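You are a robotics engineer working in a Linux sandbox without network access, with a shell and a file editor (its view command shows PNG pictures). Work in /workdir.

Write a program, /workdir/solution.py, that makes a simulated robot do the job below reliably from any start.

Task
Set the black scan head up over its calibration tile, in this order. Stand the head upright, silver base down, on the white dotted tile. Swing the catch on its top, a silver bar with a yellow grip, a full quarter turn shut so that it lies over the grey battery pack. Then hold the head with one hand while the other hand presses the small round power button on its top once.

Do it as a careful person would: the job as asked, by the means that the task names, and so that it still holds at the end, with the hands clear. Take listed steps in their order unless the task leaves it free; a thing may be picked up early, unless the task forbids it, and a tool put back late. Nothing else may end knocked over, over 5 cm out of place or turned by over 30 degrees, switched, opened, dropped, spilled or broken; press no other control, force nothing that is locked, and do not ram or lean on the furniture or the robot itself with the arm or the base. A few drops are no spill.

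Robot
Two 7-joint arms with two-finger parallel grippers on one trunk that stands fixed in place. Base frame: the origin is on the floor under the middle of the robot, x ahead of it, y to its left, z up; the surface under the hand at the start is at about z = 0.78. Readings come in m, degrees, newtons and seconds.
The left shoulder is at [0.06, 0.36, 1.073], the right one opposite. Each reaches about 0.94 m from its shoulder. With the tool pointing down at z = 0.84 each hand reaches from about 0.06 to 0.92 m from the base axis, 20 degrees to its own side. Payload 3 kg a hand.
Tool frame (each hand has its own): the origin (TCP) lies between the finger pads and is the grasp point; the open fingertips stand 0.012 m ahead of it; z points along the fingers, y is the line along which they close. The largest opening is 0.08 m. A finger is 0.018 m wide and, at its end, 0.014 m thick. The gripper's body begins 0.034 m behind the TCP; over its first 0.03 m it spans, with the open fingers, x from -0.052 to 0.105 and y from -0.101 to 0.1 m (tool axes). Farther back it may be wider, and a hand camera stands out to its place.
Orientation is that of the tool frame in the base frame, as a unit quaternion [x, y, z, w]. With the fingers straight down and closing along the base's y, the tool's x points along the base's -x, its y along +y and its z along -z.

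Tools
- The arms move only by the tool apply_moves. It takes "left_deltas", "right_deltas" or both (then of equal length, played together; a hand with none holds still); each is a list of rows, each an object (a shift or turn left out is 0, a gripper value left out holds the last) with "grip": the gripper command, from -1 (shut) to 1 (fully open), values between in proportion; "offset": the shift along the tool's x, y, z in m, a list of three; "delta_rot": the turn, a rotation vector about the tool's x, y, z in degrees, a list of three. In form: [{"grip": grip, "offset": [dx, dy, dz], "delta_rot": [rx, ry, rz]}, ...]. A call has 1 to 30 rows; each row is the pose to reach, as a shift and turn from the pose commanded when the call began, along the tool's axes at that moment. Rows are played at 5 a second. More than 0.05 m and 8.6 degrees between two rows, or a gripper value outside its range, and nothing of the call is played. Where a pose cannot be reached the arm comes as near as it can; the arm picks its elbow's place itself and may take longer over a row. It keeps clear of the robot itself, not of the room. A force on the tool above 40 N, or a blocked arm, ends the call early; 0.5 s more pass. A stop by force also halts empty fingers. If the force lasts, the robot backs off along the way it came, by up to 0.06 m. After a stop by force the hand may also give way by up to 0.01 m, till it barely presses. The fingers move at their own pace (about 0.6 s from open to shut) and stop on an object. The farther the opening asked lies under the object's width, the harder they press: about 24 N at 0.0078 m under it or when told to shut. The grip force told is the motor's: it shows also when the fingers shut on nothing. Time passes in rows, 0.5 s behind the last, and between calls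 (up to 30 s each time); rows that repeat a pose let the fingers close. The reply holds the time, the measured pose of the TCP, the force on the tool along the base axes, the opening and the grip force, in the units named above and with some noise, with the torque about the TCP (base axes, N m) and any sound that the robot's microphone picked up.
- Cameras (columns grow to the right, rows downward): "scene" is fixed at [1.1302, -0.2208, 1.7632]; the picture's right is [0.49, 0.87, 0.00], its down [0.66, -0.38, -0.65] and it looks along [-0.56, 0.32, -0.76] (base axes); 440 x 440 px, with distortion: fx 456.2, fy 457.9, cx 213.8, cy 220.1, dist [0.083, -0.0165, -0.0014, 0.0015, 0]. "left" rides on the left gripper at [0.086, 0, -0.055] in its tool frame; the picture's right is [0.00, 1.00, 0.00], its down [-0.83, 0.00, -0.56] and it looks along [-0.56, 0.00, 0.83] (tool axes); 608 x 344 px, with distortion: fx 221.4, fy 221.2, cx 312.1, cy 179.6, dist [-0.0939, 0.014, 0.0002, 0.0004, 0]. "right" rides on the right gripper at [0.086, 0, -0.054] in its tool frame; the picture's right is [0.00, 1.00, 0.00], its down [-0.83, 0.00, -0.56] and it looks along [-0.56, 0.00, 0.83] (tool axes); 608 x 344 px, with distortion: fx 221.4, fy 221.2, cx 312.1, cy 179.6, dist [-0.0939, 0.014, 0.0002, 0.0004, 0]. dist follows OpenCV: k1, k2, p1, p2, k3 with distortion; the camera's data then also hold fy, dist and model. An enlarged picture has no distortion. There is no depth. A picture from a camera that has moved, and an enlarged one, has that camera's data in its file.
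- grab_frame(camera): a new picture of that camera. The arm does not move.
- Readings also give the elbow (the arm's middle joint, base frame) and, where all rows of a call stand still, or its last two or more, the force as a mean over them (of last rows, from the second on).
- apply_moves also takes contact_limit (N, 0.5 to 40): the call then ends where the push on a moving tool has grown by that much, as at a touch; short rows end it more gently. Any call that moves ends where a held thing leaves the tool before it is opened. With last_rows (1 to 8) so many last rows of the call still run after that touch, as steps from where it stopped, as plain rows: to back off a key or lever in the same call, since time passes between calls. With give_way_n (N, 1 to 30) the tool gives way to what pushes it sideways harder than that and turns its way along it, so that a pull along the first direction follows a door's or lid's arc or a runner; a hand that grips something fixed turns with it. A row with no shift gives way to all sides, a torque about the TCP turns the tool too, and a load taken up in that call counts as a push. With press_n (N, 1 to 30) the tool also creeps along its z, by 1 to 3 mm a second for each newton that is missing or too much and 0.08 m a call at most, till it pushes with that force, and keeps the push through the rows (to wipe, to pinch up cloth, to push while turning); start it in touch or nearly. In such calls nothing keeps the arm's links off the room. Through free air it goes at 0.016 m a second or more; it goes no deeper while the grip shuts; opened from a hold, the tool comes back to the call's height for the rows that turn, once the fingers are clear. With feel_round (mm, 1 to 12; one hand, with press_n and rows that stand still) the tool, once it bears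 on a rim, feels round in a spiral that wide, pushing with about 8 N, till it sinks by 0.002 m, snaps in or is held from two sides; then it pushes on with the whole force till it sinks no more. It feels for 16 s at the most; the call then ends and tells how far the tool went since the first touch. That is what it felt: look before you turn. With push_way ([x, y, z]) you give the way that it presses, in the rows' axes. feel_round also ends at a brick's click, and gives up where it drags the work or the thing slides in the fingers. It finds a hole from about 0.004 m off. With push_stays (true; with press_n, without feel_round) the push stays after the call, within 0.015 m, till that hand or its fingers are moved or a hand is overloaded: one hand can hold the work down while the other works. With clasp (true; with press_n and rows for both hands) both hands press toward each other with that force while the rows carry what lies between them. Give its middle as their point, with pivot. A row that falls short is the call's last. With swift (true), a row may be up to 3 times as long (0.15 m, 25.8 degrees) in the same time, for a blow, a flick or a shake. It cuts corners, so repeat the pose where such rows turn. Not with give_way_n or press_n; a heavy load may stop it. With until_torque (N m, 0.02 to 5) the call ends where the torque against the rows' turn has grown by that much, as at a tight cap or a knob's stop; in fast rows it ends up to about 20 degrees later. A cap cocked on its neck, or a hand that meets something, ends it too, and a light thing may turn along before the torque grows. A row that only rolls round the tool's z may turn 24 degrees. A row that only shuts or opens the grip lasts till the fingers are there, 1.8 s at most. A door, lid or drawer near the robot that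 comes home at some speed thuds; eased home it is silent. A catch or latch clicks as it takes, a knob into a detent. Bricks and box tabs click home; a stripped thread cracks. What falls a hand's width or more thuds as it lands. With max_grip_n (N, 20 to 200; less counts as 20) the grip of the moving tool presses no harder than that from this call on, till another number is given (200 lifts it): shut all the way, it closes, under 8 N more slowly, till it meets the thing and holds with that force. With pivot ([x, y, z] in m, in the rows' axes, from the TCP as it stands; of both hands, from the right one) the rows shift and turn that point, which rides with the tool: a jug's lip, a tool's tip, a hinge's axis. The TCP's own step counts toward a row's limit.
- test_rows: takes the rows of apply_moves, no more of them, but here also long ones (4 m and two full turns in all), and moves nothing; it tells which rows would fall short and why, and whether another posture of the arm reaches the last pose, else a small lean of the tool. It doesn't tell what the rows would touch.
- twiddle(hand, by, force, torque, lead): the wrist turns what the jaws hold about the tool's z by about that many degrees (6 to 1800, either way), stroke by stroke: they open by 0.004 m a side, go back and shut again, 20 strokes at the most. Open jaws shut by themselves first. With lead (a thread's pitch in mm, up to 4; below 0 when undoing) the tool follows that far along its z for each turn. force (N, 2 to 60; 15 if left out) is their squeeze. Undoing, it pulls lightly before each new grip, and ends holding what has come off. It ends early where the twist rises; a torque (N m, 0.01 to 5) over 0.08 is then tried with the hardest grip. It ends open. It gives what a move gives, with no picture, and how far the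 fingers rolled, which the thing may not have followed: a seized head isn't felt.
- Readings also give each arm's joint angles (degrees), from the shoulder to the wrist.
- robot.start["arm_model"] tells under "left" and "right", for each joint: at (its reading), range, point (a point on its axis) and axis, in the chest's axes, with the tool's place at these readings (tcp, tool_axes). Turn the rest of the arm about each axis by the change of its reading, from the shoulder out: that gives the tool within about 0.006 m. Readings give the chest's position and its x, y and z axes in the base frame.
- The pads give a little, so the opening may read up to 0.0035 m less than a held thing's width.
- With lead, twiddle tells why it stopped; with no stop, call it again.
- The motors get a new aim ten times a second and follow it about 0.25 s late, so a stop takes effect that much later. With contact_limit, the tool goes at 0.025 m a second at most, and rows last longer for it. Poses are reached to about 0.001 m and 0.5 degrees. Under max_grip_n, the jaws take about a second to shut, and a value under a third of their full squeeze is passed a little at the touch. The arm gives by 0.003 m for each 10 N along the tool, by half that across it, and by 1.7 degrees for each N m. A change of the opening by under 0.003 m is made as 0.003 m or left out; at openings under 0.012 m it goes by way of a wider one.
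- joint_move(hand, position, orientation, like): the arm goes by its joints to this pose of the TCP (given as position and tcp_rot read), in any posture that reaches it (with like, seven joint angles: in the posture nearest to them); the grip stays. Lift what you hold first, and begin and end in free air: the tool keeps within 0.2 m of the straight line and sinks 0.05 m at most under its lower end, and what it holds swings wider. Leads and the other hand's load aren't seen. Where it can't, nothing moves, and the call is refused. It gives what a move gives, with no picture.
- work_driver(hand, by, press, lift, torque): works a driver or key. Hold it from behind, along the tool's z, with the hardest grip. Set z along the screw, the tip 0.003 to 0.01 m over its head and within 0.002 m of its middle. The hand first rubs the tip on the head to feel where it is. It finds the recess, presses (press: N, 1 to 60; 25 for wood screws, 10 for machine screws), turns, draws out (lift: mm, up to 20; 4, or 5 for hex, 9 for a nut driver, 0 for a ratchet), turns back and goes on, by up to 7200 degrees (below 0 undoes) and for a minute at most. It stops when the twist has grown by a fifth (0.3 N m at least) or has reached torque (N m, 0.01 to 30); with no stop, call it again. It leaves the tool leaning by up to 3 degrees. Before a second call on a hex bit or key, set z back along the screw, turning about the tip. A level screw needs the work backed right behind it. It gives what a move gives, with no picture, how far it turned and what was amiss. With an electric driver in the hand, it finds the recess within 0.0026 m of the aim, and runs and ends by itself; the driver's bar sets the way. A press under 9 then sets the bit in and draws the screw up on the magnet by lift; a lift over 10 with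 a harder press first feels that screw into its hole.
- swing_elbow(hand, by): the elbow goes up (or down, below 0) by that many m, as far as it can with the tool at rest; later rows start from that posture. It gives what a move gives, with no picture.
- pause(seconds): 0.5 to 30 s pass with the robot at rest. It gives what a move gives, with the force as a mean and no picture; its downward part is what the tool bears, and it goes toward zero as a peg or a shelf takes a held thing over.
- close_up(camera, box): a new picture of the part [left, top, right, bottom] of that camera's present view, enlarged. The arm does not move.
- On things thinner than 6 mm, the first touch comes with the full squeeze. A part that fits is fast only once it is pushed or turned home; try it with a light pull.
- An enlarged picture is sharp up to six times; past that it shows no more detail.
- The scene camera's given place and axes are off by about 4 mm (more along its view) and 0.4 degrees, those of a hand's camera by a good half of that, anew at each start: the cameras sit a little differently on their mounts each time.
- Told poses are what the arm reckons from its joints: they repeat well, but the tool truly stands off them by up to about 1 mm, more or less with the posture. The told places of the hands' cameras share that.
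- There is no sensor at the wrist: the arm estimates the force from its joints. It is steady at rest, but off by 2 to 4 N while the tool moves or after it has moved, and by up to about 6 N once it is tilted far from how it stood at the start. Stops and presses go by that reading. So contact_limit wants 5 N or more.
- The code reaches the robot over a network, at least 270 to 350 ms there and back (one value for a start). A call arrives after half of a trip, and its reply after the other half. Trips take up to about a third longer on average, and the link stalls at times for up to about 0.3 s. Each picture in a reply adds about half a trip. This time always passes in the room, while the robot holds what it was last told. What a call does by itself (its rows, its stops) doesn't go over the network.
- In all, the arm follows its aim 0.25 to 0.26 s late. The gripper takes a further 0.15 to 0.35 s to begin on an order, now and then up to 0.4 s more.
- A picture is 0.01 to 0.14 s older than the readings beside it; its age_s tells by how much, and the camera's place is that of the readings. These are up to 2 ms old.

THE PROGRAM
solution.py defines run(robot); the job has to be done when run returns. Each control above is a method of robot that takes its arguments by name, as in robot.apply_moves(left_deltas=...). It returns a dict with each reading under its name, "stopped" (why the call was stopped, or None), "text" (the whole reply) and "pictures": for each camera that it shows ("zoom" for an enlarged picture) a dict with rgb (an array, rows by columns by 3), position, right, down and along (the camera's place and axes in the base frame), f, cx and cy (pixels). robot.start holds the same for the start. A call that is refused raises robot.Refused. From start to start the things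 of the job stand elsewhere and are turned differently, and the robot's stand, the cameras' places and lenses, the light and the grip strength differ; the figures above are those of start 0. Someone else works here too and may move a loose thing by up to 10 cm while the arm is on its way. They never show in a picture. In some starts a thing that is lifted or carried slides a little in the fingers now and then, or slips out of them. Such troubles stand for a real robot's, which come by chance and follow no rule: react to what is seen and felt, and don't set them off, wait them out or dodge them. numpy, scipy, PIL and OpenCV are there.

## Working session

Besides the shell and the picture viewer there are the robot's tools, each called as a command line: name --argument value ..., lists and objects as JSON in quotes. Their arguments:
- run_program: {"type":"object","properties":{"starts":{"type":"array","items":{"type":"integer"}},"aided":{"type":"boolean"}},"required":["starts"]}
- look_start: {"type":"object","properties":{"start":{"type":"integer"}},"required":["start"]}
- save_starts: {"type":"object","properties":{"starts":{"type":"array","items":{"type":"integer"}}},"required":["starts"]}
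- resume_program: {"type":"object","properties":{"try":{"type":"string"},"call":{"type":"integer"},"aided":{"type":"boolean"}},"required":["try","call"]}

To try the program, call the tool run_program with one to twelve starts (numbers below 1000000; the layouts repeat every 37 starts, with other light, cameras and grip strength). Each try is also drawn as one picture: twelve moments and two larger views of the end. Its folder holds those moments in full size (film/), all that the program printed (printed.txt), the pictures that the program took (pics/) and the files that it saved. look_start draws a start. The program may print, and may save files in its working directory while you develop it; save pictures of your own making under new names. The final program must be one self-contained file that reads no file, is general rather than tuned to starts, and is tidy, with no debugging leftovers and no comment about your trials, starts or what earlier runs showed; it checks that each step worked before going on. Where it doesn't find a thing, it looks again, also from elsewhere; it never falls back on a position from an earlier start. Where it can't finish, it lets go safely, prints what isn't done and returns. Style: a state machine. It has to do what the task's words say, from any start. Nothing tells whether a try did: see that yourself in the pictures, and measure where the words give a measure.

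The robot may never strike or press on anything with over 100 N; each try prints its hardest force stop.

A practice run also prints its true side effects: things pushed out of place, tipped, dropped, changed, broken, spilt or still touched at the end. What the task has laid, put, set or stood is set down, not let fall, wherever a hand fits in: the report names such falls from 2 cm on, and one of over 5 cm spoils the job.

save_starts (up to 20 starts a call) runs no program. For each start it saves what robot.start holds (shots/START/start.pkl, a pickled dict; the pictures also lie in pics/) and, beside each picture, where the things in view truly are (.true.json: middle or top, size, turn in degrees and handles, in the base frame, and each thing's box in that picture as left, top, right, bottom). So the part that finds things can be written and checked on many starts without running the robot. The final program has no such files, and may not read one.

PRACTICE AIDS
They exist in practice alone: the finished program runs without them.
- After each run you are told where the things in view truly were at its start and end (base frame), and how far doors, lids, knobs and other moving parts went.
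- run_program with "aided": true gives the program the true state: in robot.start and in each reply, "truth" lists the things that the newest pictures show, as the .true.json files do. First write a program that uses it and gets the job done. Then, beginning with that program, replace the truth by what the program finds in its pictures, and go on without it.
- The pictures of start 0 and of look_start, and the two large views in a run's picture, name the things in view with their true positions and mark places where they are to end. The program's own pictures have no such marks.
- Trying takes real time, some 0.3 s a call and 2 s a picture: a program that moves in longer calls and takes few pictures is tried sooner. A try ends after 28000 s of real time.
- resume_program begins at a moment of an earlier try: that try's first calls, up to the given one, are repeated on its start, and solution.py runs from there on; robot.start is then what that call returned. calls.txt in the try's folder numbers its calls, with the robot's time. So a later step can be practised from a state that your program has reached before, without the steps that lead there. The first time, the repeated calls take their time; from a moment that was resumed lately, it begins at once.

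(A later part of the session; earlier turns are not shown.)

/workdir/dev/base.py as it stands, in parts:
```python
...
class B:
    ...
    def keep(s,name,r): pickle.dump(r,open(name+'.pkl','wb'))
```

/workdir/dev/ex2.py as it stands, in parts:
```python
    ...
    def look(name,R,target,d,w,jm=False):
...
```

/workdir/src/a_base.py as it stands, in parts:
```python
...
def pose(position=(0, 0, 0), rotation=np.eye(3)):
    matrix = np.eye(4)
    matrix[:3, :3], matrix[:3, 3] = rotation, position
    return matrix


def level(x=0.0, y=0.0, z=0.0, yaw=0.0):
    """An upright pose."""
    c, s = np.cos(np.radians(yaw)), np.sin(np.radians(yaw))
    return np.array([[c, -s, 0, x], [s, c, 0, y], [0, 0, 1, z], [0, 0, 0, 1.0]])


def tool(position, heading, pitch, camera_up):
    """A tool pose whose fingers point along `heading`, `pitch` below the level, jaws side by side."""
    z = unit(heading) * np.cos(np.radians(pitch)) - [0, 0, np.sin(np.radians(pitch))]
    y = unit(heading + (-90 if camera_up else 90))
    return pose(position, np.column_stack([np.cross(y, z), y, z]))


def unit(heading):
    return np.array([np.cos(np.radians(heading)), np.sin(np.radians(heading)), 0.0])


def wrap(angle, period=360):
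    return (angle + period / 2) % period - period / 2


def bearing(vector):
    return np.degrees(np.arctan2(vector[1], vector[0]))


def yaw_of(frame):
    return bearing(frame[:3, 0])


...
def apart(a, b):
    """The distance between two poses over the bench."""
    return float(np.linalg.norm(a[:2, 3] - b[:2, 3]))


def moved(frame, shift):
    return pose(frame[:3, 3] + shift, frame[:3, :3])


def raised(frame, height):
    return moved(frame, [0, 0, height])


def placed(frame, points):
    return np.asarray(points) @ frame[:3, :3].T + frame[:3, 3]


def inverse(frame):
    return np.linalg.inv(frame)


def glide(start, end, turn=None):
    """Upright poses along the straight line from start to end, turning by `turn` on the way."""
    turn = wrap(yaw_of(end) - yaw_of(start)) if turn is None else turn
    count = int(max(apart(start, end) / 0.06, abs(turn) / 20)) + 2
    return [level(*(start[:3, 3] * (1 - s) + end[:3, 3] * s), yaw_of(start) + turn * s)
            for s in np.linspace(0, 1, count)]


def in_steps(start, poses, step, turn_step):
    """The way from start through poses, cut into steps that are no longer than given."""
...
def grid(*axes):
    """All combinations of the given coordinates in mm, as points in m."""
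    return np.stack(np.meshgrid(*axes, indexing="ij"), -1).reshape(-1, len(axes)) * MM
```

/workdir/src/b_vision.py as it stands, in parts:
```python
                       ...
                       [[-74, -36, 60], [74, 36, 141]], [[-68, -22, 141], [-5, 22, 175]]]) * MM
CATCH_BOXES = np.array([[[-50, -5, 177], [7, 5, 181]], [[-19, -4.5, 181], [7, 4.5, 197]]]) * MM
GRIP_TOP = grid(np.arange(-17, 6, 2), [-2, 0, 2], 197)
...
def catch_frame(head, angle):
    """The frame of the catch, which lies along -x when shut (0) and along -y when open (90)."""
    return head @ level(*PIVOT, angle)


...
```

View /workdir/start0/pics/000_scene.png

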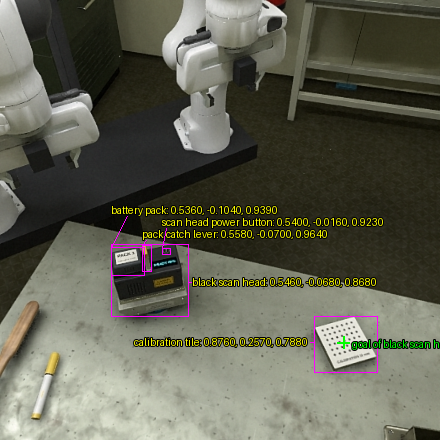

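```bash
cd /workdir; cat > src/c_arm.py <<'EOF'

# ---------------------------------------------------------------- the arms

# Balls round the gripper and the wrist, as x, y, z and radius in the tool's frame.
HAND_BALLS = np.array([[0, y, -56, 24] for y in range(-80, 81, 20)] + [[0, y, -80, 30] for y in (-70, -35, 35, 70)]
                      + [[-41, 0, -60, 16], [-41, 0, -78, 16], [92, 0, -71, 23], [55, 0, -88, 15],
                         [0, 0, -125, 48], [0, 0, -170, 52], [0, 0, -215, 55]]) * MM
FOREARM_RADIUS = 0.065
ALOFT_Z = BENCH_Z + 0.38


def spin(axis, angle, vectors):
    """Vectors turned about one axis by angles in radians."""
    c, s = np.cos(angle)[..., None], np.sin(angle)[..., None]
    return vectors * c + np.cross(axis, vectors) * s + axis * (vectors @ axis)[..., None] * (1 - c)


def angle_about(axis, a, b):
    return np.arctan2(np.cross(a, b) @ axis, (a * b).sum(-1) - (a @ axis) * (b @ axis))


def two_turns(outer, inner, a, b, branch):
    """The angles about two crossed axes that turn a into b; NaN where there are none."""
    u, v = b @ outer, a @ inner
    w = branch * np.sqrt((a * a).sum(-1) - u * u - v * v)
    between = u[..., None] * outer + v[..., None] * inner + w[..., None] * np.cross(outer, inner)
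    return angle_about(outer, between, b), angle_about(inner, a, between)


def hand_balls(frame):
    return np.column_stack([placed(frame, HAND_BALLS[:, :3]), HAND_BALLS[:, 3]])


def gap_to_head(balls, head, boxes=HEAD_HULL):
    """The least distance of each set of balls from the head."""
    centres = placed(inverse(head), balls[..., :3])[..., None, :]
    outside = np.maximum(np.maximum(boxes[:, 0] - centres, centres - boxes[:, 1]), 0)
    return (np.linalg.norm(outside, axis=-1).min(-1) - balls[..., 3]).min(-1)


def gap_between(first, second):
    return (np.linalg.norm(first[:, None, :3] - second[:, :3], axis=-1) - first[:, None, 3] - second[:, 3]).min()


@dataclass
class Way:
    """A way through tool poses that an arm can follow; `posture` is how it begins."""
    hand: str
    poses: list
    cost: float
    posture: np.ndarray
    balls: list


class Arm:
    """The kinematics of one arm."""

    def __init__(self, hand, start):
        model = start["arm_model"][hand]
        chest = pose(start["chest position"], np.transpose(start["chest axes"]))
        self.hand = hand
        self.at, self.range = np.array(model["at"]), np.array(model["range"])
        self.points = placed(chest, model["point"])
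        self.axes = np.array(model["axis"]) @ chest[:3, :3].T
        self.to_rest = inverse(chest @ pose(model["tcp"], np.transpose(model["tool_axes"])))
        self.shoulder, self.elbow, self.wrist = self.points[[0, 3, 4]]
        self.upper, self.lower = (np.linalg.norm(end - self.elbow) for end in (self.shoulder, self.wrist))
        wrist = placed(self.to_rest, self.wrist)
        self.wrist_back, self.wrist_aside = -wrist[2], np.hypot(*wrist[:2])

    def spare(self, poses):
        """How much reach the arm has to spare at each pose."""
        poses = np.asarray(poses)
        along = poses[..., :3, 2]
        line = poses[..., :3, 3] - self.wrist_back * along - self.shoulder
        across = np.linalg.norm(np.cross(line, along), axis=-1)
        return self.upper + self.lower - np.hypot((line * along).sum(-1), across - self.wrist_aside)

    def aloft(self, frame):
        """A pose above the given one, from which the arm is free to swing."""
        out = (frame[:3, 3] - self.shoulder) * [1, 1, 0]
        inward = np.clip(np.linalg.norm(out) - 0.62, 0, 0.1)
        return moved(frame, [0, 0, max(ALOFT_Z - frame[2, 3], 0.02)] - inward * unit(bearing(out)))

    def postures(self, poses):
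        """Joint angles, elbows and wrists of all postures at each pose, the last joint in small steps."""
        a = self.axes
        last, wrist_branch, shoulder_branch = (values.ravel() for values in np.meshgrid(
            np.radians(np.arange(*self.range[6], 3) - self.at[6]), [-1, 1], [-1, 1]))
        motion = np.asarray(poses) @ self.to_rest
        turn, shift = motion[:, :3, :3], motion[:, None, :3, 3]
        forward = turn.transpose(0, 2, 1)
        wrist = (spin(a[6], -last, self.wrist - self.points[6]) + self.points[6]) @ forward + shift
        span = np.linalg.norm(wrist - self.shoulder, axis=-1)
        up, down = self.shoulder - self.elbow, self.wrist - self.elbow
        with np.errstate(invalid="ignore"):
            slack = np.pi - np.arccos((self.upper ** 2 + self.lower ** 2 - span ** 2) / (2 * self.upper * self.lower))
            fourth = angle_about(a[3], down, -up) + slack
            seen = spin(a[6], last, (self.shoulder - shift) @ turn - self.points[6]) + self.points[6] - self.wrist
            fifth, sixth = two_turns(a[4], a[5], seen, spin(a[3], -fourth, up) - down, wrist_branch)

            def by_shoulder(vector):
                for axis, angle in zip(a[3:], (fourth, fifth, sixth, last)):
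                    vector = spin(axis, -angle, vector)
                return vector @ forward

            first, second = two_turns(a[0], a[1], a[2], by_shoulder(a[2]), shoulder_branch)
            third = angle_about(a[2], a[3], spin(a[1], -second, spin(a[0], -first, by_shoulder(a[3]))))
        change = np.stack(np.broadcast_arrays(first, second, third, fourth, fifth, sixth, last), -1)
        middle = self.range.mean(1)
        return wrap(self.at + np.degrees(change) - middle) + middle, self.shoulder - by_shoulder(up), wrist, slack

    def way(self, poses, head=None, care=1.0):
        """The easiest way through the poses, or None. `care` scales the margins that it must keep."""
        if self.spare(poses).min() < 0.012 * care:
            return None
        steps = [poses[0]] + in_steps(poses[0], poses[1:], 0.08, 20)
        joints, elbows, wrists, slack = self.postures(steps)
        shares = np.array([0.4, 0.7, 1.0])[:, None]
        forearms = elbows[..., None, :] * (1 - shares) + wrists[..., None, :] * shares
        forearms = np.concatenate([forearms, np.full(forearms.shape[:-1] + (1,), FOREARM_RADIUS)], -1)
        margins = np.minimum(joints - self.range[:, 0], self.range[:, 1] - joints)
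        strain = (np.exp(-np.maximum(margins, 0) / 15).sum(-1) + 2 * np.exp(-np.degrees(slack) / 20)
                  + 4 * np.maximum(self.shoulder[2] + 0.1 - elbows[..., 2], 0)
                  + 0.1 * (((joints - self.at) / 90)[..., :5] ** 2).sum(-1))
        usable = (margins.min(-1) > 8 * care) & (forearms[..., 2].min(-1) > BENCH_Z + FOREARM_RADIUS + 0.04)
        chosen, links, total = [], [], None
        for k in range(len(steps)):
            here = np.flatnonzero(usable[k])
            if head is not None:
                here = here[gap_to_head(forearms[k, here], head) > 0.01]
            if not len(here):
                return None
            if chosen:
                jump = abs(joints[k, here, None] - joints[k - 1, chosen[-1]])
                through = total + np.where(jump.max(-1) < 40, ((jump / 60) ** 2).sum(-1), np.inf)
                links.append(through.argmin(1))
            total = strain[k, here] + (through.min(1) if chosen else 0)
            chosen.append(here)
        if not np.isfinite(total.min()):
            return None
        picks = [total.argmin()]
        for link in links[::-1]:
            picks.insert(0, link[picks[0]])
        picks = [here[pick] for here, pick in zip(chosen, picks)]
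        balls = [np.vstack([hand_balls(step), forearms[k, pick]]) for k, (step, pick) in enumerate(zip(steps, picks))]
        return Way(self.hand, poses, total.min() / len(steps), joints[0, picks[0]], balls)
EOF
python3 - <<'EOF'
import re
s=open('/workdir/src/b_vision.py').read()
if 'HEAD_HULL' not in s:
    s=s.replace("CATCH_BOXES = ","HEAD_HULL = np.array([[[-81, -54, 0], [84, 54, 66]], [[-74, -36, 66], [84, 36, 143]],\n                      [[-68, -25, 143], [-3, 25, 181]], [[-16, -20, 143], [11, 7, 198]]]) * MM\nCATCH_BOXES = ",1)
    open('/workdir/src/b_vision.py','w').write(s)
EOF
cat > dev/lib.py <<'EOF'
import pickle,json,sys,time,glob,os
exec(''.join(open(f).read() for f in sorted(glob.glob('/workdir/src/*.py'))))
def start(i): return pickle.load(open(f'/workdir/shots/{i}/start.pkl','rb'))
def truth(i):
    T={}
    for c in ['scene','left','right']:
        for t in json.load(open(f'/workdir/shots/{i}/pics/000_{c}.true.json'))['things']: T[t['name']]=t
    h=T['black scan head'];t=T['calibration tile']
    return level(*h['centre'][:2],h['foot_top_z'][0],h['yaw'])@level(-.0025),level(*t['centre'][:2],t['foot_top_z'][0],t['yaw'])
EOF
cat > dev/t_ik.py <<'EOF'
exec(open('/workdir/dev/lib.py').read())
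print(set(round(truth(i)[0][2,3],4) for i in range(40)))
for i in (0,3,7):
  s=start(i)
  for h in HANDS:
    A=Arm(h,s)
    def fk(q):
        T=np.eye(4)
        for a,p,d in zip(A.axes,A.points,np.radians(q-A.at)):
            R=Rotation.from_rotvec(a*d).as_matrix(); T=T@pose(p-R@p,R)
        return T@inverse(A.to_rest)
    P=[tool([0.7,0.1,0.9],20,60,True),tool([0.5,-0.1,0.9],160,60,True)]
    t=time.time(); J,E,W,S=A.postures(P); t=time.time()-t
    err=[np.abs(fk(q)-P[k]).max() for k in range(2) for q in J[k] if np.isfinite(q).all()]
    print(i,h,len(err),max(err),np.median(err),t,A.upper+A.lower,A.wrist_back,A.wrist_aside,np.nanmean(J[...,3]-np.degrees(S)), s['chest position'], s[h+'_position'])
    t=time.time(); w=A.way([A.aloft(P[0]),P[0]]); print(w and (w.cost,w.posture.round()),time.time()-t)
EOF
python3 dev/t_ik.py
```

```text
{np.float64(0.78)}
0 left 288 0.00010622372625582188 6.512642906536525e-05 0.002217531204223633 0.7193866725589368 0.20701497984766415 0.08796678362623382 26.75524959163495 [-0.0, 0.0, 1.0729] [0.5178, 0.1588, 1.2711]
(np.float64(0.25228881186014795), array([ -37.,   -1.,   63.,  113.,  -27.,   49., -119.])) 0.0077266693115234375
0 right 352 0.0001445468097827085 8.487909162718393e-05 0.0021169185638427734 0.7193737979050703 0.20693920358628493 0.08800100500540133 26.761254855043315 [-0.0, 0.0, 1.0729] [0.5174, -0.1984, 1.2401]
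(np.float64(0.18061901293877444), array([  39.,    8.,   -2.,  105.,  -13.,   39., -155.])) 0.005171537399291992
3 left 288 0.00016647662212443404 8.589875470707553e-05 0.0019659996032714844 0.7193465426653385 0.20703405576508027 0.08806618165477051 26.755942420138307 [-0.0, -0.0, 1.0728] [0.3907, 0.4929, 1.3043]
(np.float64(0.26439748252911743), array([ -36.,   -1.,   62.,  113.,  -27.,   49., -119.])) 0.006447315216064453
3 right 352 0.00015802742456513807 6.209455425520982e-05 0.002131223678588867 0.7193149090306967 0.20697617622079778 0.08797799352962409 26.76160096073574 [-0.0, -0.0, 1.0728] [0.4826, 0.0492, 1.2281]
(np.float64(0.15835755621523356), array([  39.,    8.,   -2.,  105.,  -13.,   39., -155.])) 0.005999088287353516
7 left 288 0.00025209300814069135 0.00011153438402262961 0.0019795894622802734 0.7193429868134256 0.20694718448558036 0.08798700221614528 26.753717141587902 [-0.0001, 0.0, 1.0731] [0.5441, 0.1315, 1.2864]
(np.float64(0.2475090545355303), array([ -37.,   -1.,   63.,  113.,  -27.,   49., -119.])) 0.0062885284423828125
7 right 352 0.0001601327105242227 8.062182199353174e-05 0.002012014389038086 0.7193121971164923 0.2069437002970831 0.08798972607013314 26.758275856295505 [-0.0001, 0.0, 1.0731] [0.4568, -0.3, 1.3128]
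(np.float64(0.1988684921634819), array([  38.,    8.,   -2.,  105.,  -13.,   39., -155.])) 0.005555868148803711
```

```bash
cd /workdir; cat > src/d_plan.py <<'EOF'

# ---------------------------------------------------------------- ways of doing each step

CARRY_GRIP = tool(np.array([10, 0, 127]) * MM, 180, 60, True)
CARRY_Z = BENCH_Z + 30 * MM
ABOVE_HEAD = BENCH_Z + 0.235
SLIDE_GRIPS = [tool(np.array([-60, 0, 115]) * MM, 0, pitch, True) for pitch in (20, 35)]
HOLD_GRIPS = [tool(np.array([-65, 0, 124]) * MM, 0, pitch, True) for pitch in (20, 35, 50)]
CATCH_GRIPS = [tool(np.array([-6, 0, 195]) * MM, heading, pitch, True)
               for heading in (0, 180) for pitch in (105, 90, 75, 60, 45)]
CATCH_OVERSHOOT = 4
PUSHER = tool(np.array([-63, 0, 18]) * MM, 0, 57, False)
LEEWAY = 0.036


def backed(frame, distance):
    return frame @ pose((0, 0, -distance))


def over(frame):
    """The pose lifted so far that the hand is above a head, wherever that stands."""
    return raised(frame, max(ABOVE_HEAD - frame[2, 3], 0))


def tip_at(point, heading, pitch, camera_up):
    """The tool pose with the lower edge of the fingertips on a point."""
    return tool(point, heading, pitch, camera_up) @ pose(np.array([9 if camera_up else -9, 0, -12]) * MM)


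PRESS_POSES = [press for press in (tip_at(BUTTON, heading, pitch, camera_up) for heading in range(90, 271, 30)
                                   for pitch in (80, 60, 42) for camera_up in (True, False))
               if gap_to_head(hand_balls(press), np.eye(4)) > 6 * MM]


def easiest(ways):
    return min((way for way in ways if way), key=lambda way: way.cost, default=None)


def at_height(frame, z):
    return raised(frame, z - frame[2, 3])


def carry_poses(start, goal, turn):
    """Look, grip, lift and carry, set down, draw back, look."""
    carried = [frame @ CARRY_GRIP for frame in glide(at_height(start, CARRY_Z), at_height(goal, CARRY_Z), turn)]
    return [backed(start @ CARRY_GRIP, 0.12), start @ CARRY_GRIP, *carried, goal @ CARRY_GRIP,
            goal @ moved(CARRY_GRIP, [0.06, 0, 0.035]), backed(goal @ CARRY_GRIP, 0.12)]


def slide_poses(start, goal, turn, grip):
    """Look, come near, grip the pack end, slide the head over the bench, draw back, look."""
    near = backed(grip, 0.05)
    return [over(start @ backed(grip, 0.08)), start @ near, *[frame @ grip for frame in glide(start, goal, turn)],
            goal @ near, over(goal @ backed(grip, 0.08))]


def catch_poses(head, angle, grip):
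    """Look, straddle the yellow grip, turn it shut, draw back."""
    turning = [catch_frame(head, part) @ grip for part in np.linspace(angle, -CATCH_OVERSHOOT, 9)]
    return [raised(backed(turning[0], 0.06), 0.04), *turning, raised(backed(turning[-1], 0.06), 0.04)]


def hold_poses(head, grip):
    """Look, come near, grip the pack end."""
    return [over(head @ backed(grip, 0.08)), head @ backed(grip, 0.05), head @ grip]


def press_poses(head, press):
    """Wait, hover, press the button."""
    return [over(head @ backed(press, 0.06)), raised(head @ press, 0.015), raised(head @ press, -0.004)]


def drag_poses(tile, goal, touch):
    """Look, touch the tile, drag it, look."""
    dragged = [frame @ touch for frame in glide(tile, goal)]
    return [over(backed(dragged[0], 0.06)), *dragged, over(backed(dragged[-1], 0.06))]


def push_poses(side, goal):
    """Look, come down behind a side of the tile, push it, draw back, look."""
    behind = moved(PUSHER, [-0.03, 0, 0])
    return [over(side @ moved(behind, [-0.04, 0, 0])), raised(side @ behind, 0.03), side @ behind, side @ PUSHER,
            goal @ PUSHER, raised(goal @ behind, 0.01), over(goal @ moved(behind, [-0.04, 0, 0]))]


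@dataclass
class Plan:
    """Where the tile and the head are to stand, and where the head is put by first, if anywhere."""
    tile: np.ndarray
    head: np.ndarray
    cost: float
    stop: np.ndarray = None


class Planner:
    """Finds ways for the steps, and a stand for the head at which all of them can be done."""

    def __init__(self, arms, bench):
        self.arms, self.bench = arms, bench

    def way(self, hand, poses, head, care, **choice):
        arm = self.arms[hand]
        way = arm.way([arm.aloft(poses[0]), *poses, arm.aloft(poses[-1])], head, care)
        if way:
            way.choice = choice
        return way

    def carry(self, start, goal, care):
        turn = wrap(yaw_of(goal) - yaw_of(start))
        turns = [turn] if abs(turn) < 100 else [turn, turn - 360 * np.sign(turn)]
        return easiest(self.way(hand, carry_poses(start, goal, turn), start, care, turn=turn)
                       for hand in HANDS for turn in turns)

    def slide(self, start, goal, care):
        turn = wrap(yaw_of(goal) - yaw_of(start))
        return easiest(self.way(hand, slide_poses(start, goal, turn, grip), start, care, turn=turn, grip=grip)
                       for hand in HANDS for grip in SLIDE_GRIPS)

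    def catch(self, head, angle, care):
        return easiest(self.way(hand, catch_poses(head, angle, grip), head, care, grip=grip)
                       for hand in HANDS for grip in CATCH_GRIPS)

    def press(self, head, care):
        """The ways of the hand that holds and of the hand that presses, or None."""
        pairs = []
        for holder, presser in (HANDS, HANDS[::-1]):
            holds = [self.way(holder, hold_poses(head, grip), head, care, grip=grip) for grip in HOLD_GRIPS]
            holds = [hold for hold in holds if hold]
            for press in PRESS_POSES if holds else []:
                way = self.way(presser, press_poses(head, press), head, care, press=press)
                for hold in holds if way else []:
                    gap = gap_between(hold.balls_at(-2), np.vstack(way.balls))
                    if gap > 0.02 + 0.01 * care:
                        pairs.append((hold.cost + way.cost + np.exp(-gap / 0.03) * 2, hold, way))
        return min(pairs, key=lambda pair: pair[0], default=None)

    def drag(self, tile, goal, head, care):
        if min(apart(head, spot) for spot in glide(tile, goal)) < 0.15:
            return None
        ways = []
        for hand, arm in self.arms.items():
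            ahead = bearing(tile[:3, 3] - arm.shoulder) - yaw_of(tile)
            for pitch, short in ((60, 0), (45, 0.025)):
                for heading in ahead + np.array([0, -35, 35]):
                    touch = tip_at([0, 0, TILE_HEIGHT] - short * unit(heading), heading, pitch, True)
                    way = self.way(hand, drag_poses(tile, goal, touch), head, care, touch=touch)
                    if way and gap_to_head(np.vstack(way.balls), head) > 0.015:
                        way.cost += 20 * short
                        ways.append(way)
        return easiest(ways)

    def push(self, tile, home, head, care):
        """A way to push the tile home by one of the sides along which the head lies."""
        line = (home[:3, 3] - tile[:3, 3]) * [1, 1, 0]
        side = tile @ level(yaw=90 * np.round(wrap(bearing(line) - yaw_of(tile)) / 90))
        if (abs(wrap(bearing(line) - yaw_of(side))) > 36 - 10 * care
                or abs(wrap(yaw_of(head) - yaw_of(side) - 90, 180)) > 12 - 8 * care):
            return None
        for short in (0, 0.012, 0.024):
            goal = moved(side, line - short * unit(bearing(line)))
            way = easiest(self.way(hand, push_poses(side, goal), head, care, side=side, goal=goal) for hand in HANDS)
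            if way:
                way.cost += 30 * short
                return way
        return None

    def finish(self, tile, home, head, angle, care):
        """The cost of all that is left once the head stands on the tile, or None if it cannot be done there."""
        steps = [lambda: self.push(tile, home, head, care)] if apart(tile, home) > LEEWAY else []
        steps += [lambda: self.catch(head, angle, care)]
        cost = 0
        for step in steps:
            way = step()
            if not way:
                return None
            cost += way.cost
        pair = self.press(head, care)
        return pair and cost + pair[0]

    def spots(self, tile, home):
        """Lists of places for the tile, from where it lies to ever farther from its home."""
        yield [tile]
        inward = bearing(sum(arm.shoulder for arm in self.arms.values()) / 2 - home[:3, 3])
        yield [moved(home, 0.03 * unit(inward + aside)) for aside in (-50, -25, 0, 25, 50)]
        for length in np.arange(0.06, 0.75, 0.03):
            yield [moved(home @ level(yaw=turn), length * unit(heading))
                   for turn in (0, -14, 14) for quarter in range(0, 360, 90) for aside in (0, -24, 24)
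                   for heading in [yaw_of(home) + quarter + turn + aside] if abs(wrap(heading - inward)) < 60]

    def stops(self, head, goal):
        """Free poses at which the head can be put by, the nearest first."""
        shifts = sorted(grid(*[np.arange(-300, 301, 60)] * 2, 0), key=np.linalg.norm)
        turns = sorted(range(-180, 180, 45), key=abs)
        return [level(*(head[:2, 3] + shift[:2]), BENCH_Z, yaw_of(head) + turn) for shift in shifts
                if self.bench.is_clear(head, moved(head, shift), 0.1) for turn in turns]

    def route(self, head, tile, spot, goal, care):
        """The cost of bringing tile and head to their stand, and the head's stop on the way; or None."""
        def rest_from(start):
            drag = self.drag(tile, spot, start, care) if spot is not tile else Way("", [], 0, None, [], [])
            carry = drag and self.carry(start, goal, care)
            return carry and drag.cost + carry.cost
        cost = rest_from(head)
        return cost and (cost, None)

    def stand(self, head, tile, home, angle, care=1.0):
        for spots in self.spots(tile, home):
            plans = []
            for spot in spots:
                if spot is not tile and not self.bench.is_clear(tile, spot, 0.06):
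                    continue
                for turn in range(0, 360, 15):
                    goal = spot @ level(z=TILE_HEIGHT, yaw=turn)
                    rest = self.finish(spot, home, goal, angle, care)
                    if rest:
                        route = self.route(head, tile, spot, goal, care)
                        plans.append(Plan(spot, goal, rest + (route[0] if route else 100)))
            if plans:
                yield sorted(plans, key=lambda plan: plan.cost)
EOF
python3 - <<'EOF'
s=open('/workdir/src/c_arm.py').read()
s=s.replace('''    posture: np.ndarray
    balls: list
''','''    posture: np.ndarray
    steps: list
    balls: list
    choice: dict = field(default_factory=dict)

    def balls_at(self, index):
        """The balls round the arm at one of the poses."""
        return self.balls[np.argmin([abs(step - self.poses[index]).max() for step in self.steps])]
''').replace("joints[0, picks[0]], balls)","joints[0, picks[0]], steps, balls)")
open('/workdir/src/c_arm.py','w').write(s)
EOF
cat > dev/t_plan.py <<'EOF'
exec(open('/workdir/dev/lib.py').read())
class Free:
    def is_clear(s,*a): return True
print(len(PRESS_POSES))
for i in map(int,sys.argv[1:]):
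    s=start(i); H,T=truth(i); P=Planner({h:Arm(h,s) for h in HANDS},Free()); t=time.time(); out=[]
    pick=[round(w.cost,1) if w else None for w in [P.way(h,carry_poses(H,H,0),H,1) for h in HANDS]]
    for k,plans in enumerate(P.stand(H,T,T,90)):
        p=plans[0]; out.append('%.2f n%d/%d c%.1f'%(apart(p.tile,T),sum(q.cost<100 for q in plans),len(plans),p.cost))
        if p.cost<100 or k>=2: break
    print(i,H[:2,3].round(2),round(yaw_of(H)),T[:2,3].round(2),pick,out,'%.1fs'%(time.time()-t),flush=True)
EOF
(python3 dev/t_plan.py $(seq 0 18) > /tmp/a.txt 2>&1 &  python3 dev/t_plan.py $(seq 19 36) > /tmp/b.txt 2>&1; wait); cat /tmp/a.txt /tmp/b.txt
```

```text
28
0 [ 0.55 -0.07] 75 [0.88 0.26] [np.float64(0.2), np.float64(0.3)] ['0.09 n1/3 c1.7'] 10.7s
1 [ 0.6  -0.05] 142 [0.68 0.23] [np.float64(0.3), np.float64(0.1)] ['0.00 n4/15 c0.8'] 13.3s
2 [0.52 0.07] -77 [0.78 0.35] [np.float64(0.2), np.float64(0.3)] ['0.03 n0/3 c101.1', '0.06 n0/1 c101.3', '0.09 n2/2 c1.7'] 45.2s
3 [0.39 0.34] 60 [0.53 0.89] [np.float64(0.3), None] ['0.63 n0/1 c101.4', '0.66 n0/1 c101.3', '0.69 n0/1 c101.3'] 109.1s
4 [ 0.77 -0.04] -14 [0.88 0.16] [None, None] ['0.09 n0/5 c101.2', '0.12 n0/10 c101.0', '0.15 n0/12 c101.0'] 15.2s
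5 [0.65 0.12] 85 [0.94 0.1 ] [np.float64(0.2), None] ['0.39 n0/1 c101.4'] 14.9s
6 [ 0.51 -0.12] 166 [0.84 0.26] [np.float64(0.3), np.float64(0.4)] ['0.06 n1/2 c1.9'] 16.0s
7 [ 0.47 -0.09] -75 [0.67 0.12] [None, np.float64(0.4)] ['0.00 n4/17 c0.9'] 14.0s
8 [0.64 0.1 ] 19 [0.77 0.27] [np.float64(0.5), None] ['0.00 n1/5 c1.3'] 6.1s
9 [ 0.5  -0.02] 40 [0.73 0.13] [np.float64(0.1), None] ['0.00 n5/14 c0.8'] 7.9s
10 [ 0.6  -0.01] 62 [0.68 0.2 ] [np.float64(0.2), None] ['0.00 n10/16 c0.8'] 6.6s
11 [ 0.69 -0.13] -111 [0.74 0.14] [None, np.float64(0.4)] ['0.00 n2/13 c1.2'] 4.7s
12 [0.5  0.01] 150 [0.82 0.17] [np.float64(0.7), np.float64(0.2)] ['0.03 n0/11 c101.0', '0.06 n0/13 c101.0', '0.09 n2/15 c1.7'] 17.9s
13 [ 0.48 -0.01] -49 [0.68 0.24] [None, np.float64(0.2)] ['0.00 n0/14 c100.6', '0.03 n9/84 c1.3'] 77.6s
14 [ 0.74 -0.19] -72 [ 0.78 -0.  ] [None, np.float64(0.3)] ['0.00 n0/3 c101.5', '0.03 n6/31 c1.5'] 24.1s
15 [ 0.74 -0.12] 115 [0.81 0.06] [np.float64(0.7), np.float64(0.2)] ['0.00 n0/2 c101.3', '0.03 n0/20 c100.9', '0.06 n1/16 c2.7'] 27.2s
16 [ 0.46 -0.08] 65 [0.88 0.27] [np.float64(0.3), np.float64(0.2)] ['0.09 n0/2 c101.5', '0.12 n1/2 c1.8'] 14.2s
17 [0.48 0.09] 21 [0.8  0.04] [np.float64(0.1), None] ['0.00 n0/2 c101.3', '0.03 n8/30 c1.4'] 20.0s
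18 [ 0.53 -0.21] -111 [0.74 0.19] [None, np.float64(0.4)] ['0.00 n0/13 c100.7', '0.03 n9/70 c1.5'] 64.0s
28
19 [ 0.52 -0.03] 19 [0.73 0.06] [np.float64(0.2), None] ['0.00 n5/15 c0.9'] 8.5s
20 [ 0.63 -0.07] 31 [ 0.93 -0.08] [None, None] ['0.15 n0/3 c101.7', '0.21 n0/2 c101.1', '0.24 n0/3 c101.0'] 16.0s
21 [ 0.53 -0.01] -59 [0.88 0.01] [None, np.float64(0.2)] ['0.09 n0/1 c101.7', '0.12 n2/8 c2.5'] 10.9s
22 [ 0.9  -0.09] -51 [0.66 0.07] [None, None] ['0.00 n0/18 c100.5', '0.03 n0/90 c100.5', '0.06 n0/20 c100.9'] 143.7s
23 [ 0.63 -0.02] -7 [ 0.86 -0.  ] [None, None] ['0.09 n0/5 c101.5', '0.12 n0/6 c101.3', '0.15 n0/14 c101.2'] 12.3s
24 [0.54 0.03] -72 [0.82 0.16] [np.float64(0.4), np.float64(0.2)] ['0.03 n6/23 c1.4'] 14.4s
25 [ 0.73 -0.11] -147 [0.8  0.17] [np.float64(0.5), np.float64(0.4)] ['0.00 n0/2 c101.1', '0.03 n4/47 c1.7'] 38.2s
26 [ 0.66 -0.04] 159 [0.88 0.22] [np.float64(0.2), np.float64(0.2)] ['0.09 n0/3 c101.4', '0.12 n0/6 c101.1', '0.15 n2/11 c1.9'] 19.0s
27 [ 0.79 -0.15] 44 [0.77 0.21] [None, None] ['0.00 n0/10 c100.8', '0.03 n0/58 c100.7', '0.06 n0/18 c101.0'] 45.3s
28 [ 0.58 -0.02] 134 [0.78 0.18] [np.float64(0.4), np.float64(0.1)] ['0.00 n0/9 c100.9', '0.03 n4/54 c1.2'] 43.5s
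29 [ 0.38 -0.11] -142 [0.92 0.21] [np.float64(0.1), None] ['0.15 n0/4 c101.3', '0.18 n0/1 c102.2', '0.21 n0/1 c102.0'] 14.1s
30 [ 0.69 -0.08] -50 [0.84 0.3 ] [None, np.float64(0.3)] ['0.06 n0/1 c101.5', '0.09 n0/2 c101.3', '0.12 n0/3 c101.2'] 27.6s
31 [0.43 0.24] -47 [0.69 0.52] [np.float64(0.2), np.float64(0.2)] ['0.15 n1/1 c2.9'] 58.5s
32 [ 0.52 -0.02] -51 [0.94 0.18] [None, np.float64(0.1)] ['0.15 n0/2 c101.5', '0.33 n0/1 c101.1', '0.36 n0/1 c101.2'] 17.5s
33 [ 0.76 -0.08] -151 [0.85 0.06] [np.float64(0.5), np.float64(0.3)] ['0.06 n0/3 c101.6', '0.09 n0/3 c101.4', '0.12 n1/13 c2.7'] 15.2s
34 [ 0.52 -0.01] 71 [0.79 0.13] [np.float64(0.3), np.float64(0.4)] ['0.00 n1/4 c1.3'] 1.8s
35 [ 0.46 -0.07] -55 [ 0.65 -0.01] [None, np.float64(0.2)] ['0.00 n9/18 c0.8'] 16.6s
36 [0.6  0.03] 18 [ 0.85 -0.11] [np.float64(0.4), None] ['0.03 n0/5 c101.5', '0.06 n0/4 c101.4', '0.09 n2/10 c2.1'] 14.9s
```

```bash
cd /workdir; cat > dev/t_diag.py <<'EOF'
exec(open('/workdir/dev/lib.py').read())
class Free:
    def is_clear(s,*a): return True
for i in map(int,sys.argv[1:]):
    s=start(i); H,T=truth(i); P=Planner({h:Arm(h,s) for h in HANDS},Free())
    print('layout',i,T[:2,3].round(2),round(yaw_of(T)))
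    for k,spots in enumerate(P.spots(T,T)):
        if k<2 or (i!=3 and k>7) or (i==3 and k<13): continue
        out=[]
        for spot in spots:
            for turn in range(0,360,90):
                g=spot@level(z=TILE_HEIGHT,yaw=turn)
                line=bearing(T[:3,3]-spot[:3,3])
                if abs(wrap(yaw_of(g)-line-90,180))>30: continue
                a=P.push(spot,T,g,1); 
                if not a: out.append('.'); continue
                b=P.catch(g,90,1); c=P.press(g,1); d=P.carry(g,g,1)
                out.append('[%d,%d:%s%s%s]'%(line,yaw_of(g),'c' if b else '-','p' if c else '-','s' if d else '-'))
        print('  %.2f'%apart(spots[0],T),''.join(out),flush=True)
EOF
(python3 dev/t_diag.py 5 32 > /tmp/a.txt 2>&1 &  python3 dev/t_diag.py 3 29 > /tmp/b.txt 2>&1; wait); cat /tmp/a.txt /tmp/b.txt
```

```text
layout 5 [0.94 0.1 ] 136
  0.06 [-43,-134:---][-43,46:-p-][-19,-134:---][-19,46:-p-]....[-34,-148:--s][-34,32:-p-]......[-29,-119:---][-29,59:-p-][-6,-119:---][-6,59:-p-]....
  0.09 [-43,-134:--s][-43,46:-p-][-20,-134:--s][-20,46:-p-]....[-34,-148:--s][-34,32:-p-]......[-29,-119:---][-29,59:-p-][-6,-119:---][-6,59:-p-]....
  0.12 [-43,-134:--s][-43,46:-p-][-20,-134:--s][-20,46:-p-]....[-34,-148:--s][-34,32:-p-]......[-29,-119:--s][-29,59:-p-][-6,-119:---][-6,59:-p-]....
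  0.15 [-43,-134:--s][-43,46:-p-][-20,-134:--s][-20,46:-p-]....[-34,-148:--s][-34,32:-p-]......[-30,-119:--s][-30,59:-p-][-6,-119:--s][-6,59:-p-]....
  0.18 ........................
  0.21 ........................
layout 32 [0.94 0.18] 147
  0.06 [-33,-123:---][-33,56:---][-9,-123:---][-9,56:---]....[-46,-137:--s][-46,42:---][-22,-137:--s][-22,42:---]......[-18,-109:---][-18,70:---][-43,-109:---][-43,70:---][4,-109:---][4,70:---]....
  0.09 [-33,-123:--s][-33,56:---][-9,-123:--s][-9,56:-p-]....[-47,-137:--s][-47,42:---][-23,-137:--s][-23,42:-p-]......[-18,-109:---][-18,70:---][-43,-109:---][-43,70:---][4,-109:---][4,70:-p-]....
  0.12 [-33,-123:--s][-33,56:---][-9,-123:--s][-9,56:-p-]....[-46,-137:--s][-46,42:---][-23,-137:--s][-23,42:-p-]......[-18,-109:--s][-18,70:-p-][-43,-109:--s][-43,70:---][4,-109:---][4,70:-p-]....
  0.15 [-33,-123:--s][-33,56:-p-][-8,-123:c-s][-8,56:cp-]....[-47,-137:--s][-47,42:---][-23,-137:c-s][-23,42:-p-]......[-18,-109:c-s][-18,70:cp-][-43,-109:--s][-43,70:---][4,-109:c-s][4,70:-p-]....
  0.18 ............................
  0.21 .....................[-43,70:c--]......
layout 3 [0.53 0.89] 179
  0.39 ......[112,179:c-s][112,-1:c--]......[99,165:c-s][99,-15:c-s]........
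  0.42 ......[112,179:c-s][112,-1:c--]......[98,165:c-s][98,-15:c-s]........
  0.45 ......[113,179:c-s][113,-1:c--]......[98,165:c-s][98,-15:c-s]........
  0.48 ......[112,179:c-s][112,-1:c--]......[98,165:c-s][98,-15:c-s]........
  0.51 ......[113,179:c-s][113,-1:c--]......[98,165:c-s][98,-15:c--]........
  0.54 ......[112,179:c-s][112,-1:c--]......[99,165:c-s][99,-15:c--]........
  0.57 ......[112,179:c-s][112,-1:c--]......[99,165:c-s][99,-15:c--]........
  0.60 ......[112,179:c-s][112,-1:c--]......[98,165:c-s][98,-15:c--]........
  0.63 ......[112,179:c-s][112,-1:c--]......[99,165:c-s][99,-15:cp-]........
  0.66 ..............[98,165:c-s][98,-15:cp-]........
  0.69 ..............[98,165:c-s][98,-15:cp-]........
  0.72 ..............[98,165:c-s][98,-15:cp-]........
layout 29 [0.92 0.21] 48
  0.06 [-42,48:---][-42,-132:--s][-18,48:---][-18,-132:--s]..[24,138:c-s][24,-42:c--]..[-31,34:---][-31,-146:--s][34,124:--s][34,-56:---][10,124:--s][10,-56:---][58,124:--s][58,-56:---][-27,62:---][-27,-118:--s][-4,62:---][-4,-118:--s]....
  0.09 [-42,48:---][-42,-132:--s][-18,48:-p-][-18,-132:--s]..[23,138:c-s][23,-42:c--]..[-32,34:---][-32,-146:--s][33,124:--s][33,-56:---][10,124:c-s][10,-56:c--][57,124:--s][57,-56:---][-28,62:---][-28,-118:--s][-4,62:-p-][-4,-118:--s]....
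  0.12 [-42,48:---][-42,-132:--s][-18,48:-p-][-18,-132:c-s]..[24,138:c-s][24,-42:c--]..[-32,34:---][-32,-146:--s][34,124:c-s][34,-56:c--][10,124:c-s][10,-56:c--][58,124:--s][58,-56:---][-27,62:---][-27,-118:--s][-4,62:-p-][-4,-118:c-s]....
  0.15 [-42,48:c--][-42,-132:c-s][-18,48:cp-][-18,-132:c-s]......[-31,34:cp-][-31,-146:c-s]..[10,124:c-s][10,-56:c--][57,124:--s][57,-56:---][-28,62:cp-][-28,-118:c-s][-4,62:cp-][-4,-118:c-s]....
  0.18 ................[58,124:c-s][58,-56:cp-]........
  0.21 ................[57,124:c-s][57,-56:cp-]........
```

```bash
cd /workdir; python3 - <<'EOF'
s=open('/workdir/src/c_arm.py').read()
s=s.replace('''    def way(self, poses, head=None, care=1.0):
        """The easiest way through the poses, or None. `care` scales the margins that it must keep."""''','''    def way(self, poses, heads, care):
        """The easiest way through the poses, or None.

        `heads` are the poses that the head takes meanwhile; `care` scales the margins to be kept.
        """''')
s=s.replace('''            if head is not None:
                here = here[gap_to_head(forearms[k, here], head) > 0.01]
''','''            if heads:
                head = min(heads, key=lambda frame: apart(frame, steps[k]))
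                here = here[gap_to_head(forearms[k, here], head) > 0.01]
''')
open('/workdir/src/c_arm.py','w').write(s)
s=open('/workdir/src/d_plan.py').read()
s=s.replace("def way(self, hand, poses, head, care, **choice)","def way(self, hand, poses, heads, care, **choice)").replace("arm.aloft(poses[-1])], head, care)","arm.aloft(poses[-1])], heads, care)")
s=s.replace("carry_poses(start, goal, turn), start,","carry_poses(start, goal, turn), glide(start, goal, turn),")
s=s.replace("slide_poses(start, goal, turn, grip), start,","slide_poses(start, goal, turn, grip), glide(start, goal),")
s=s.replace("grip), head, care","grip), [head], care").replace("press), head, care","press), [head], care").replace("touch), head, care","touch), [head], care").replace("push_poses(side, goal), head, care","push_poses(side, goal), [], care")
open('/workdir/src/d_plan.py','w').write(s)
EOF
sed -i 's/k>7) or (i==3 and k<13)/(k>8 or k<4)) or (i==3 and (k<13 or k>19))/' dev/t_diag.py
(python3 dev/t_diag.py 5 32 > /tmp/a.txt 2>&1 &  python3 dev/t_diag.py 3 20 > /tmp/b.txt 2>&1; wait); cat /tmp/a.txt /tmp/b.txt
```

```text
layout 5 [0.94 0.1 ] 136
  0.12 [-43,-134:--s][-43,46:-p-][-20,-134:--s][-20,46:-p-]....[-34,-148:--s][-34,32:-p-]......[-29,-119:--s][-29,59:-p-][-6,-119:---][-6,59:-p-]....
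  0.15 [-43,-134:--s][-43,46:-p-][-20,-134:--s][-20,46:-p-]....[-34,-148:--s][-34,32:-p-]......[-30,-119:--s][-30,59:-p-][-6,-119:--s][-6,59:-p-]....
  0.18 [-43,-134:--s][-43,46:-p-][-20,-134:c-s][-20,46:cp-]....[-34,-148:c-s][-34,32:cp-]......[-30,-119:c-s][-30,59:cp-][-6,-119:c-s][-6,59:cp-]....
  0.21 [-43,-134:c-s][-43,46:cp-][-20,-134:c-s][-20,46:cp-]....[-34,-148:c-s][-34,32:cp-]......[-29,-119:c-s][-29,59:cp-][-6,-119:c-s][-6,59:cps]....
  0.24 [-43,-134:c-s][-43,46:cp-][-20,-134:c-s][-20,46:cp-]....[-34,-148:c-s][-34,32:cp-]......[-29,-119:c-s][-29,59:cps][-6,-119:cps][-6,59:cps]....
layout 32 [0.94 0.18] 147
  0.12 [-33,-123:--s][-33,56:---][-9,-123:--s][-9,56:-p-]....[-46,-137:--s][-46,42:---][-23,-137:--s][-23,42:-p-]......[-18,-109:--s][-18,70:-p-][-43,-109:--s][-43,70:---][4,-109:---][4,70:-p-]....
  0.15 [-33,-123:--s][-33,56:-p-][-8,-123:c-s][-8,56:cp-]....[-47,-137:--s][-47,42:---][-23,-137:c-s][-23,42:-p-]......[-18,-109:c-s][-18,70:cp-][-43,-109:--s][-43,70:---][4,-109:c-s][4,70:-p-]....
  0.18 [-33,-123:c-s][-33,56:cp-][-9,-123:c-s][-9,56:cp-]....[-47,-137:--s][-47,42:---][-22,-137:c-s][-22,42:cp-]......[-18,-109:c-s][-18,70:cps][-43,-109:c-s][-43,70:c--][4,-109:cps][4,70:cps]....
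  0.21 [-33,-123:c-s][-33,56:cp-][-9,-123:c-s][-9,56:cps]....[-47,-137:c-s][-47,42:c--][-23,-137:c-s][-23,42:cp-]......[-18,-109:cps][-18,70:cps][-43,-109:c-s][-43,70:c--][4,-109:cps][4,70:cps]....
  0.24 [-33,-123:c-s][-33,56:cp-][-9,-123:c-s][-9,56:cps]....[-47,-137:c-s][-47,42:c--][-23,-137:c-s][-23,42:cp-]......[-19,-109:cps][-19,70:cps][-43,-109:c-s][-43,70:c-s][4,-109:cps][4,70:cps]....
layout 3 [0.53 0.89] 179
  0.39 [22,-91:c--][22,89:c-s][89,179:c-s][89,-1:c-s]..[112,179:c-s][112,-1:c--][8,-105:c-s][8,74:c-s][75,165:c--][75,-15:c-s]..[99,165:c-s][99,-15:c-s][13,-77:c-s][13,103:c-s]..[102,-167:c-s][102,13:c--][79,-167:c--][79,13:c-s]
  0.42 [22,-91:c--][22,89:c-s][89,179:c-s][89,-1:c-s]..[112,179:c-s][112,-1:c--][8,-105:c-s][8,74:c-s][75,165:c--][75,-15:c-s]..[98,165:c-s][98,-15:c-s][13,-77:c--][13,103:c-s]..[102,-167:c-s][102,13:c--][79,-167:c--][79,13:c-s]
  0.45 [22,-91:c--][22,89:c-s][89,179:c-s][89,-1:c-s]..[113,179:c-s][113,-1:c--][8,-105:c-s][8,74:c-s][75,165:cp-][75,-15:c-s]..[98,165:c-s][98,-15:c-s][12,-77:c--][12,103:c-s]..[102,-167:c-s][102,13:c--][79,-167:cp-][79,13:cps]
  0.48 [22,-91:c--][22,89:c-s][89,179:c-s][89,-1:c-s]..[112,179:c-s][112,-1:c--][8,-105:c-s][8,74:c-s][75,165:cp-][75,-15:c-s]..[98,165:c-s][98,-15:c-s][12,-77:c--][12,103:c-s]..[103,-167:c-s][103,13:c--][79,-167:cp-][79,13:cps]
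  0.51 [22,-91:c--][22,89:c-s][89,179:c-s][89,-1:cps]..[113,179:c-s][113,-1:c--][8,-105:c-s][8,74:c-s][75,165:cp-][75,-15:c-s]..[98,165:c-s][98,-15:c--][12,-77:c--][12,103:c-s]..[103,-167:c-s][103,13:c--][79,-167:cps][79,13:cps]
  0.54 [22,-91:c--][22,89:c-s][89,179:c-s][89,-1:cps]..[112,179:c-s][112,-1:c--][8,-105:c-s][8,74:c-s][75,165:cp-][75,-15:c-s]..[99,165:c-s][99,-15:c--][13,-77:c--][13,103:c-s]..[103,-167:c-s][103,13:cp-][79,-167:cps][79,13:cps]
  0.57 [22,-91:c--][22,89:c-s][89,179:c-s][89,-1:cps]..[112,179:c-s][112,-1:c--][8,-105:c-s][8,74:c-s][75,165:cps][75,-15:cps]..[99,165:c-s][99,-15:c--][13,-77:c--][13,103:c-s]..[103,-167:c-s][103,13:cp-][79,-167:cps][79,13:cps]
layout 20 [ 0.93 -0.08] -77
  0.12 ..[13,-77:-p-][13,102:---][-11,-77:-p-][-11,102:--s][37,-77:-p-][37,102:---][0,-91:-ps][0,88:-p-][-25,-91:-ps][-25,88:-p-][22,-91:--s][22,88:-p-]....[26,-63:-p-][26,117:--s][2,-63:-p-][2,117:--s][50,-63:-p-][50,117:---]
  0.15 ..[12,-77:-ps][12,102:-p-][-11,-77:-ps][-11,102:-ps][37,-77:-p-][37,102:---][0,-91:-ps][0,88:-p-][-25,-91:-ps][-25,88:-ps][22,-91:-ps][22,88:-p-]....[26,-63:cp-][26,117:c-s][2,-63:cp-][2,117:c-s][50,-63:cp-][50,117:c-s]
  0.18 ..[13,-77:cps][13,102:cps][-11,-77:cps][-11,102:cps][37,-77:cps][37,102:c-s][0,-91:cps][0,88:cps][-25,-91:-ps][-25,88:-ps][22,-91:cps][22,88:cp-]....[26,-63:cp-][26,117:c-s][2,-63:cps][2,117:c-s][50,-63:cp-][50,117:c-s]
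  0.21 ..[12,-77:cps][12,102:cps][-11,-77:cps][-11,102:cps][37,-77:cps][37,102:cps][0,-91:cps][0,88:cps][-25,-91:cps][-25,88:cps][22,-91:cps][22,88:cps]....[26,-63:cps][26,117:c-s][2,-63:cps][2,117:cps][50,-63:cp-][50,117:c-s]
  0.24 ..[12,-77:cps][12,102:cps][-11,-77:cps][-11,102:cps][37,-77:cps][37,102:cps][0,-91:cps][0,88:cps][-25,-91:cps][-25,88:cps][22,-91:cps][22,88:cps]....[26,-63:cps][26,117:cps][2,-63:cps][2,117:cps][50,-63:cp-][50,117:c-s]
```

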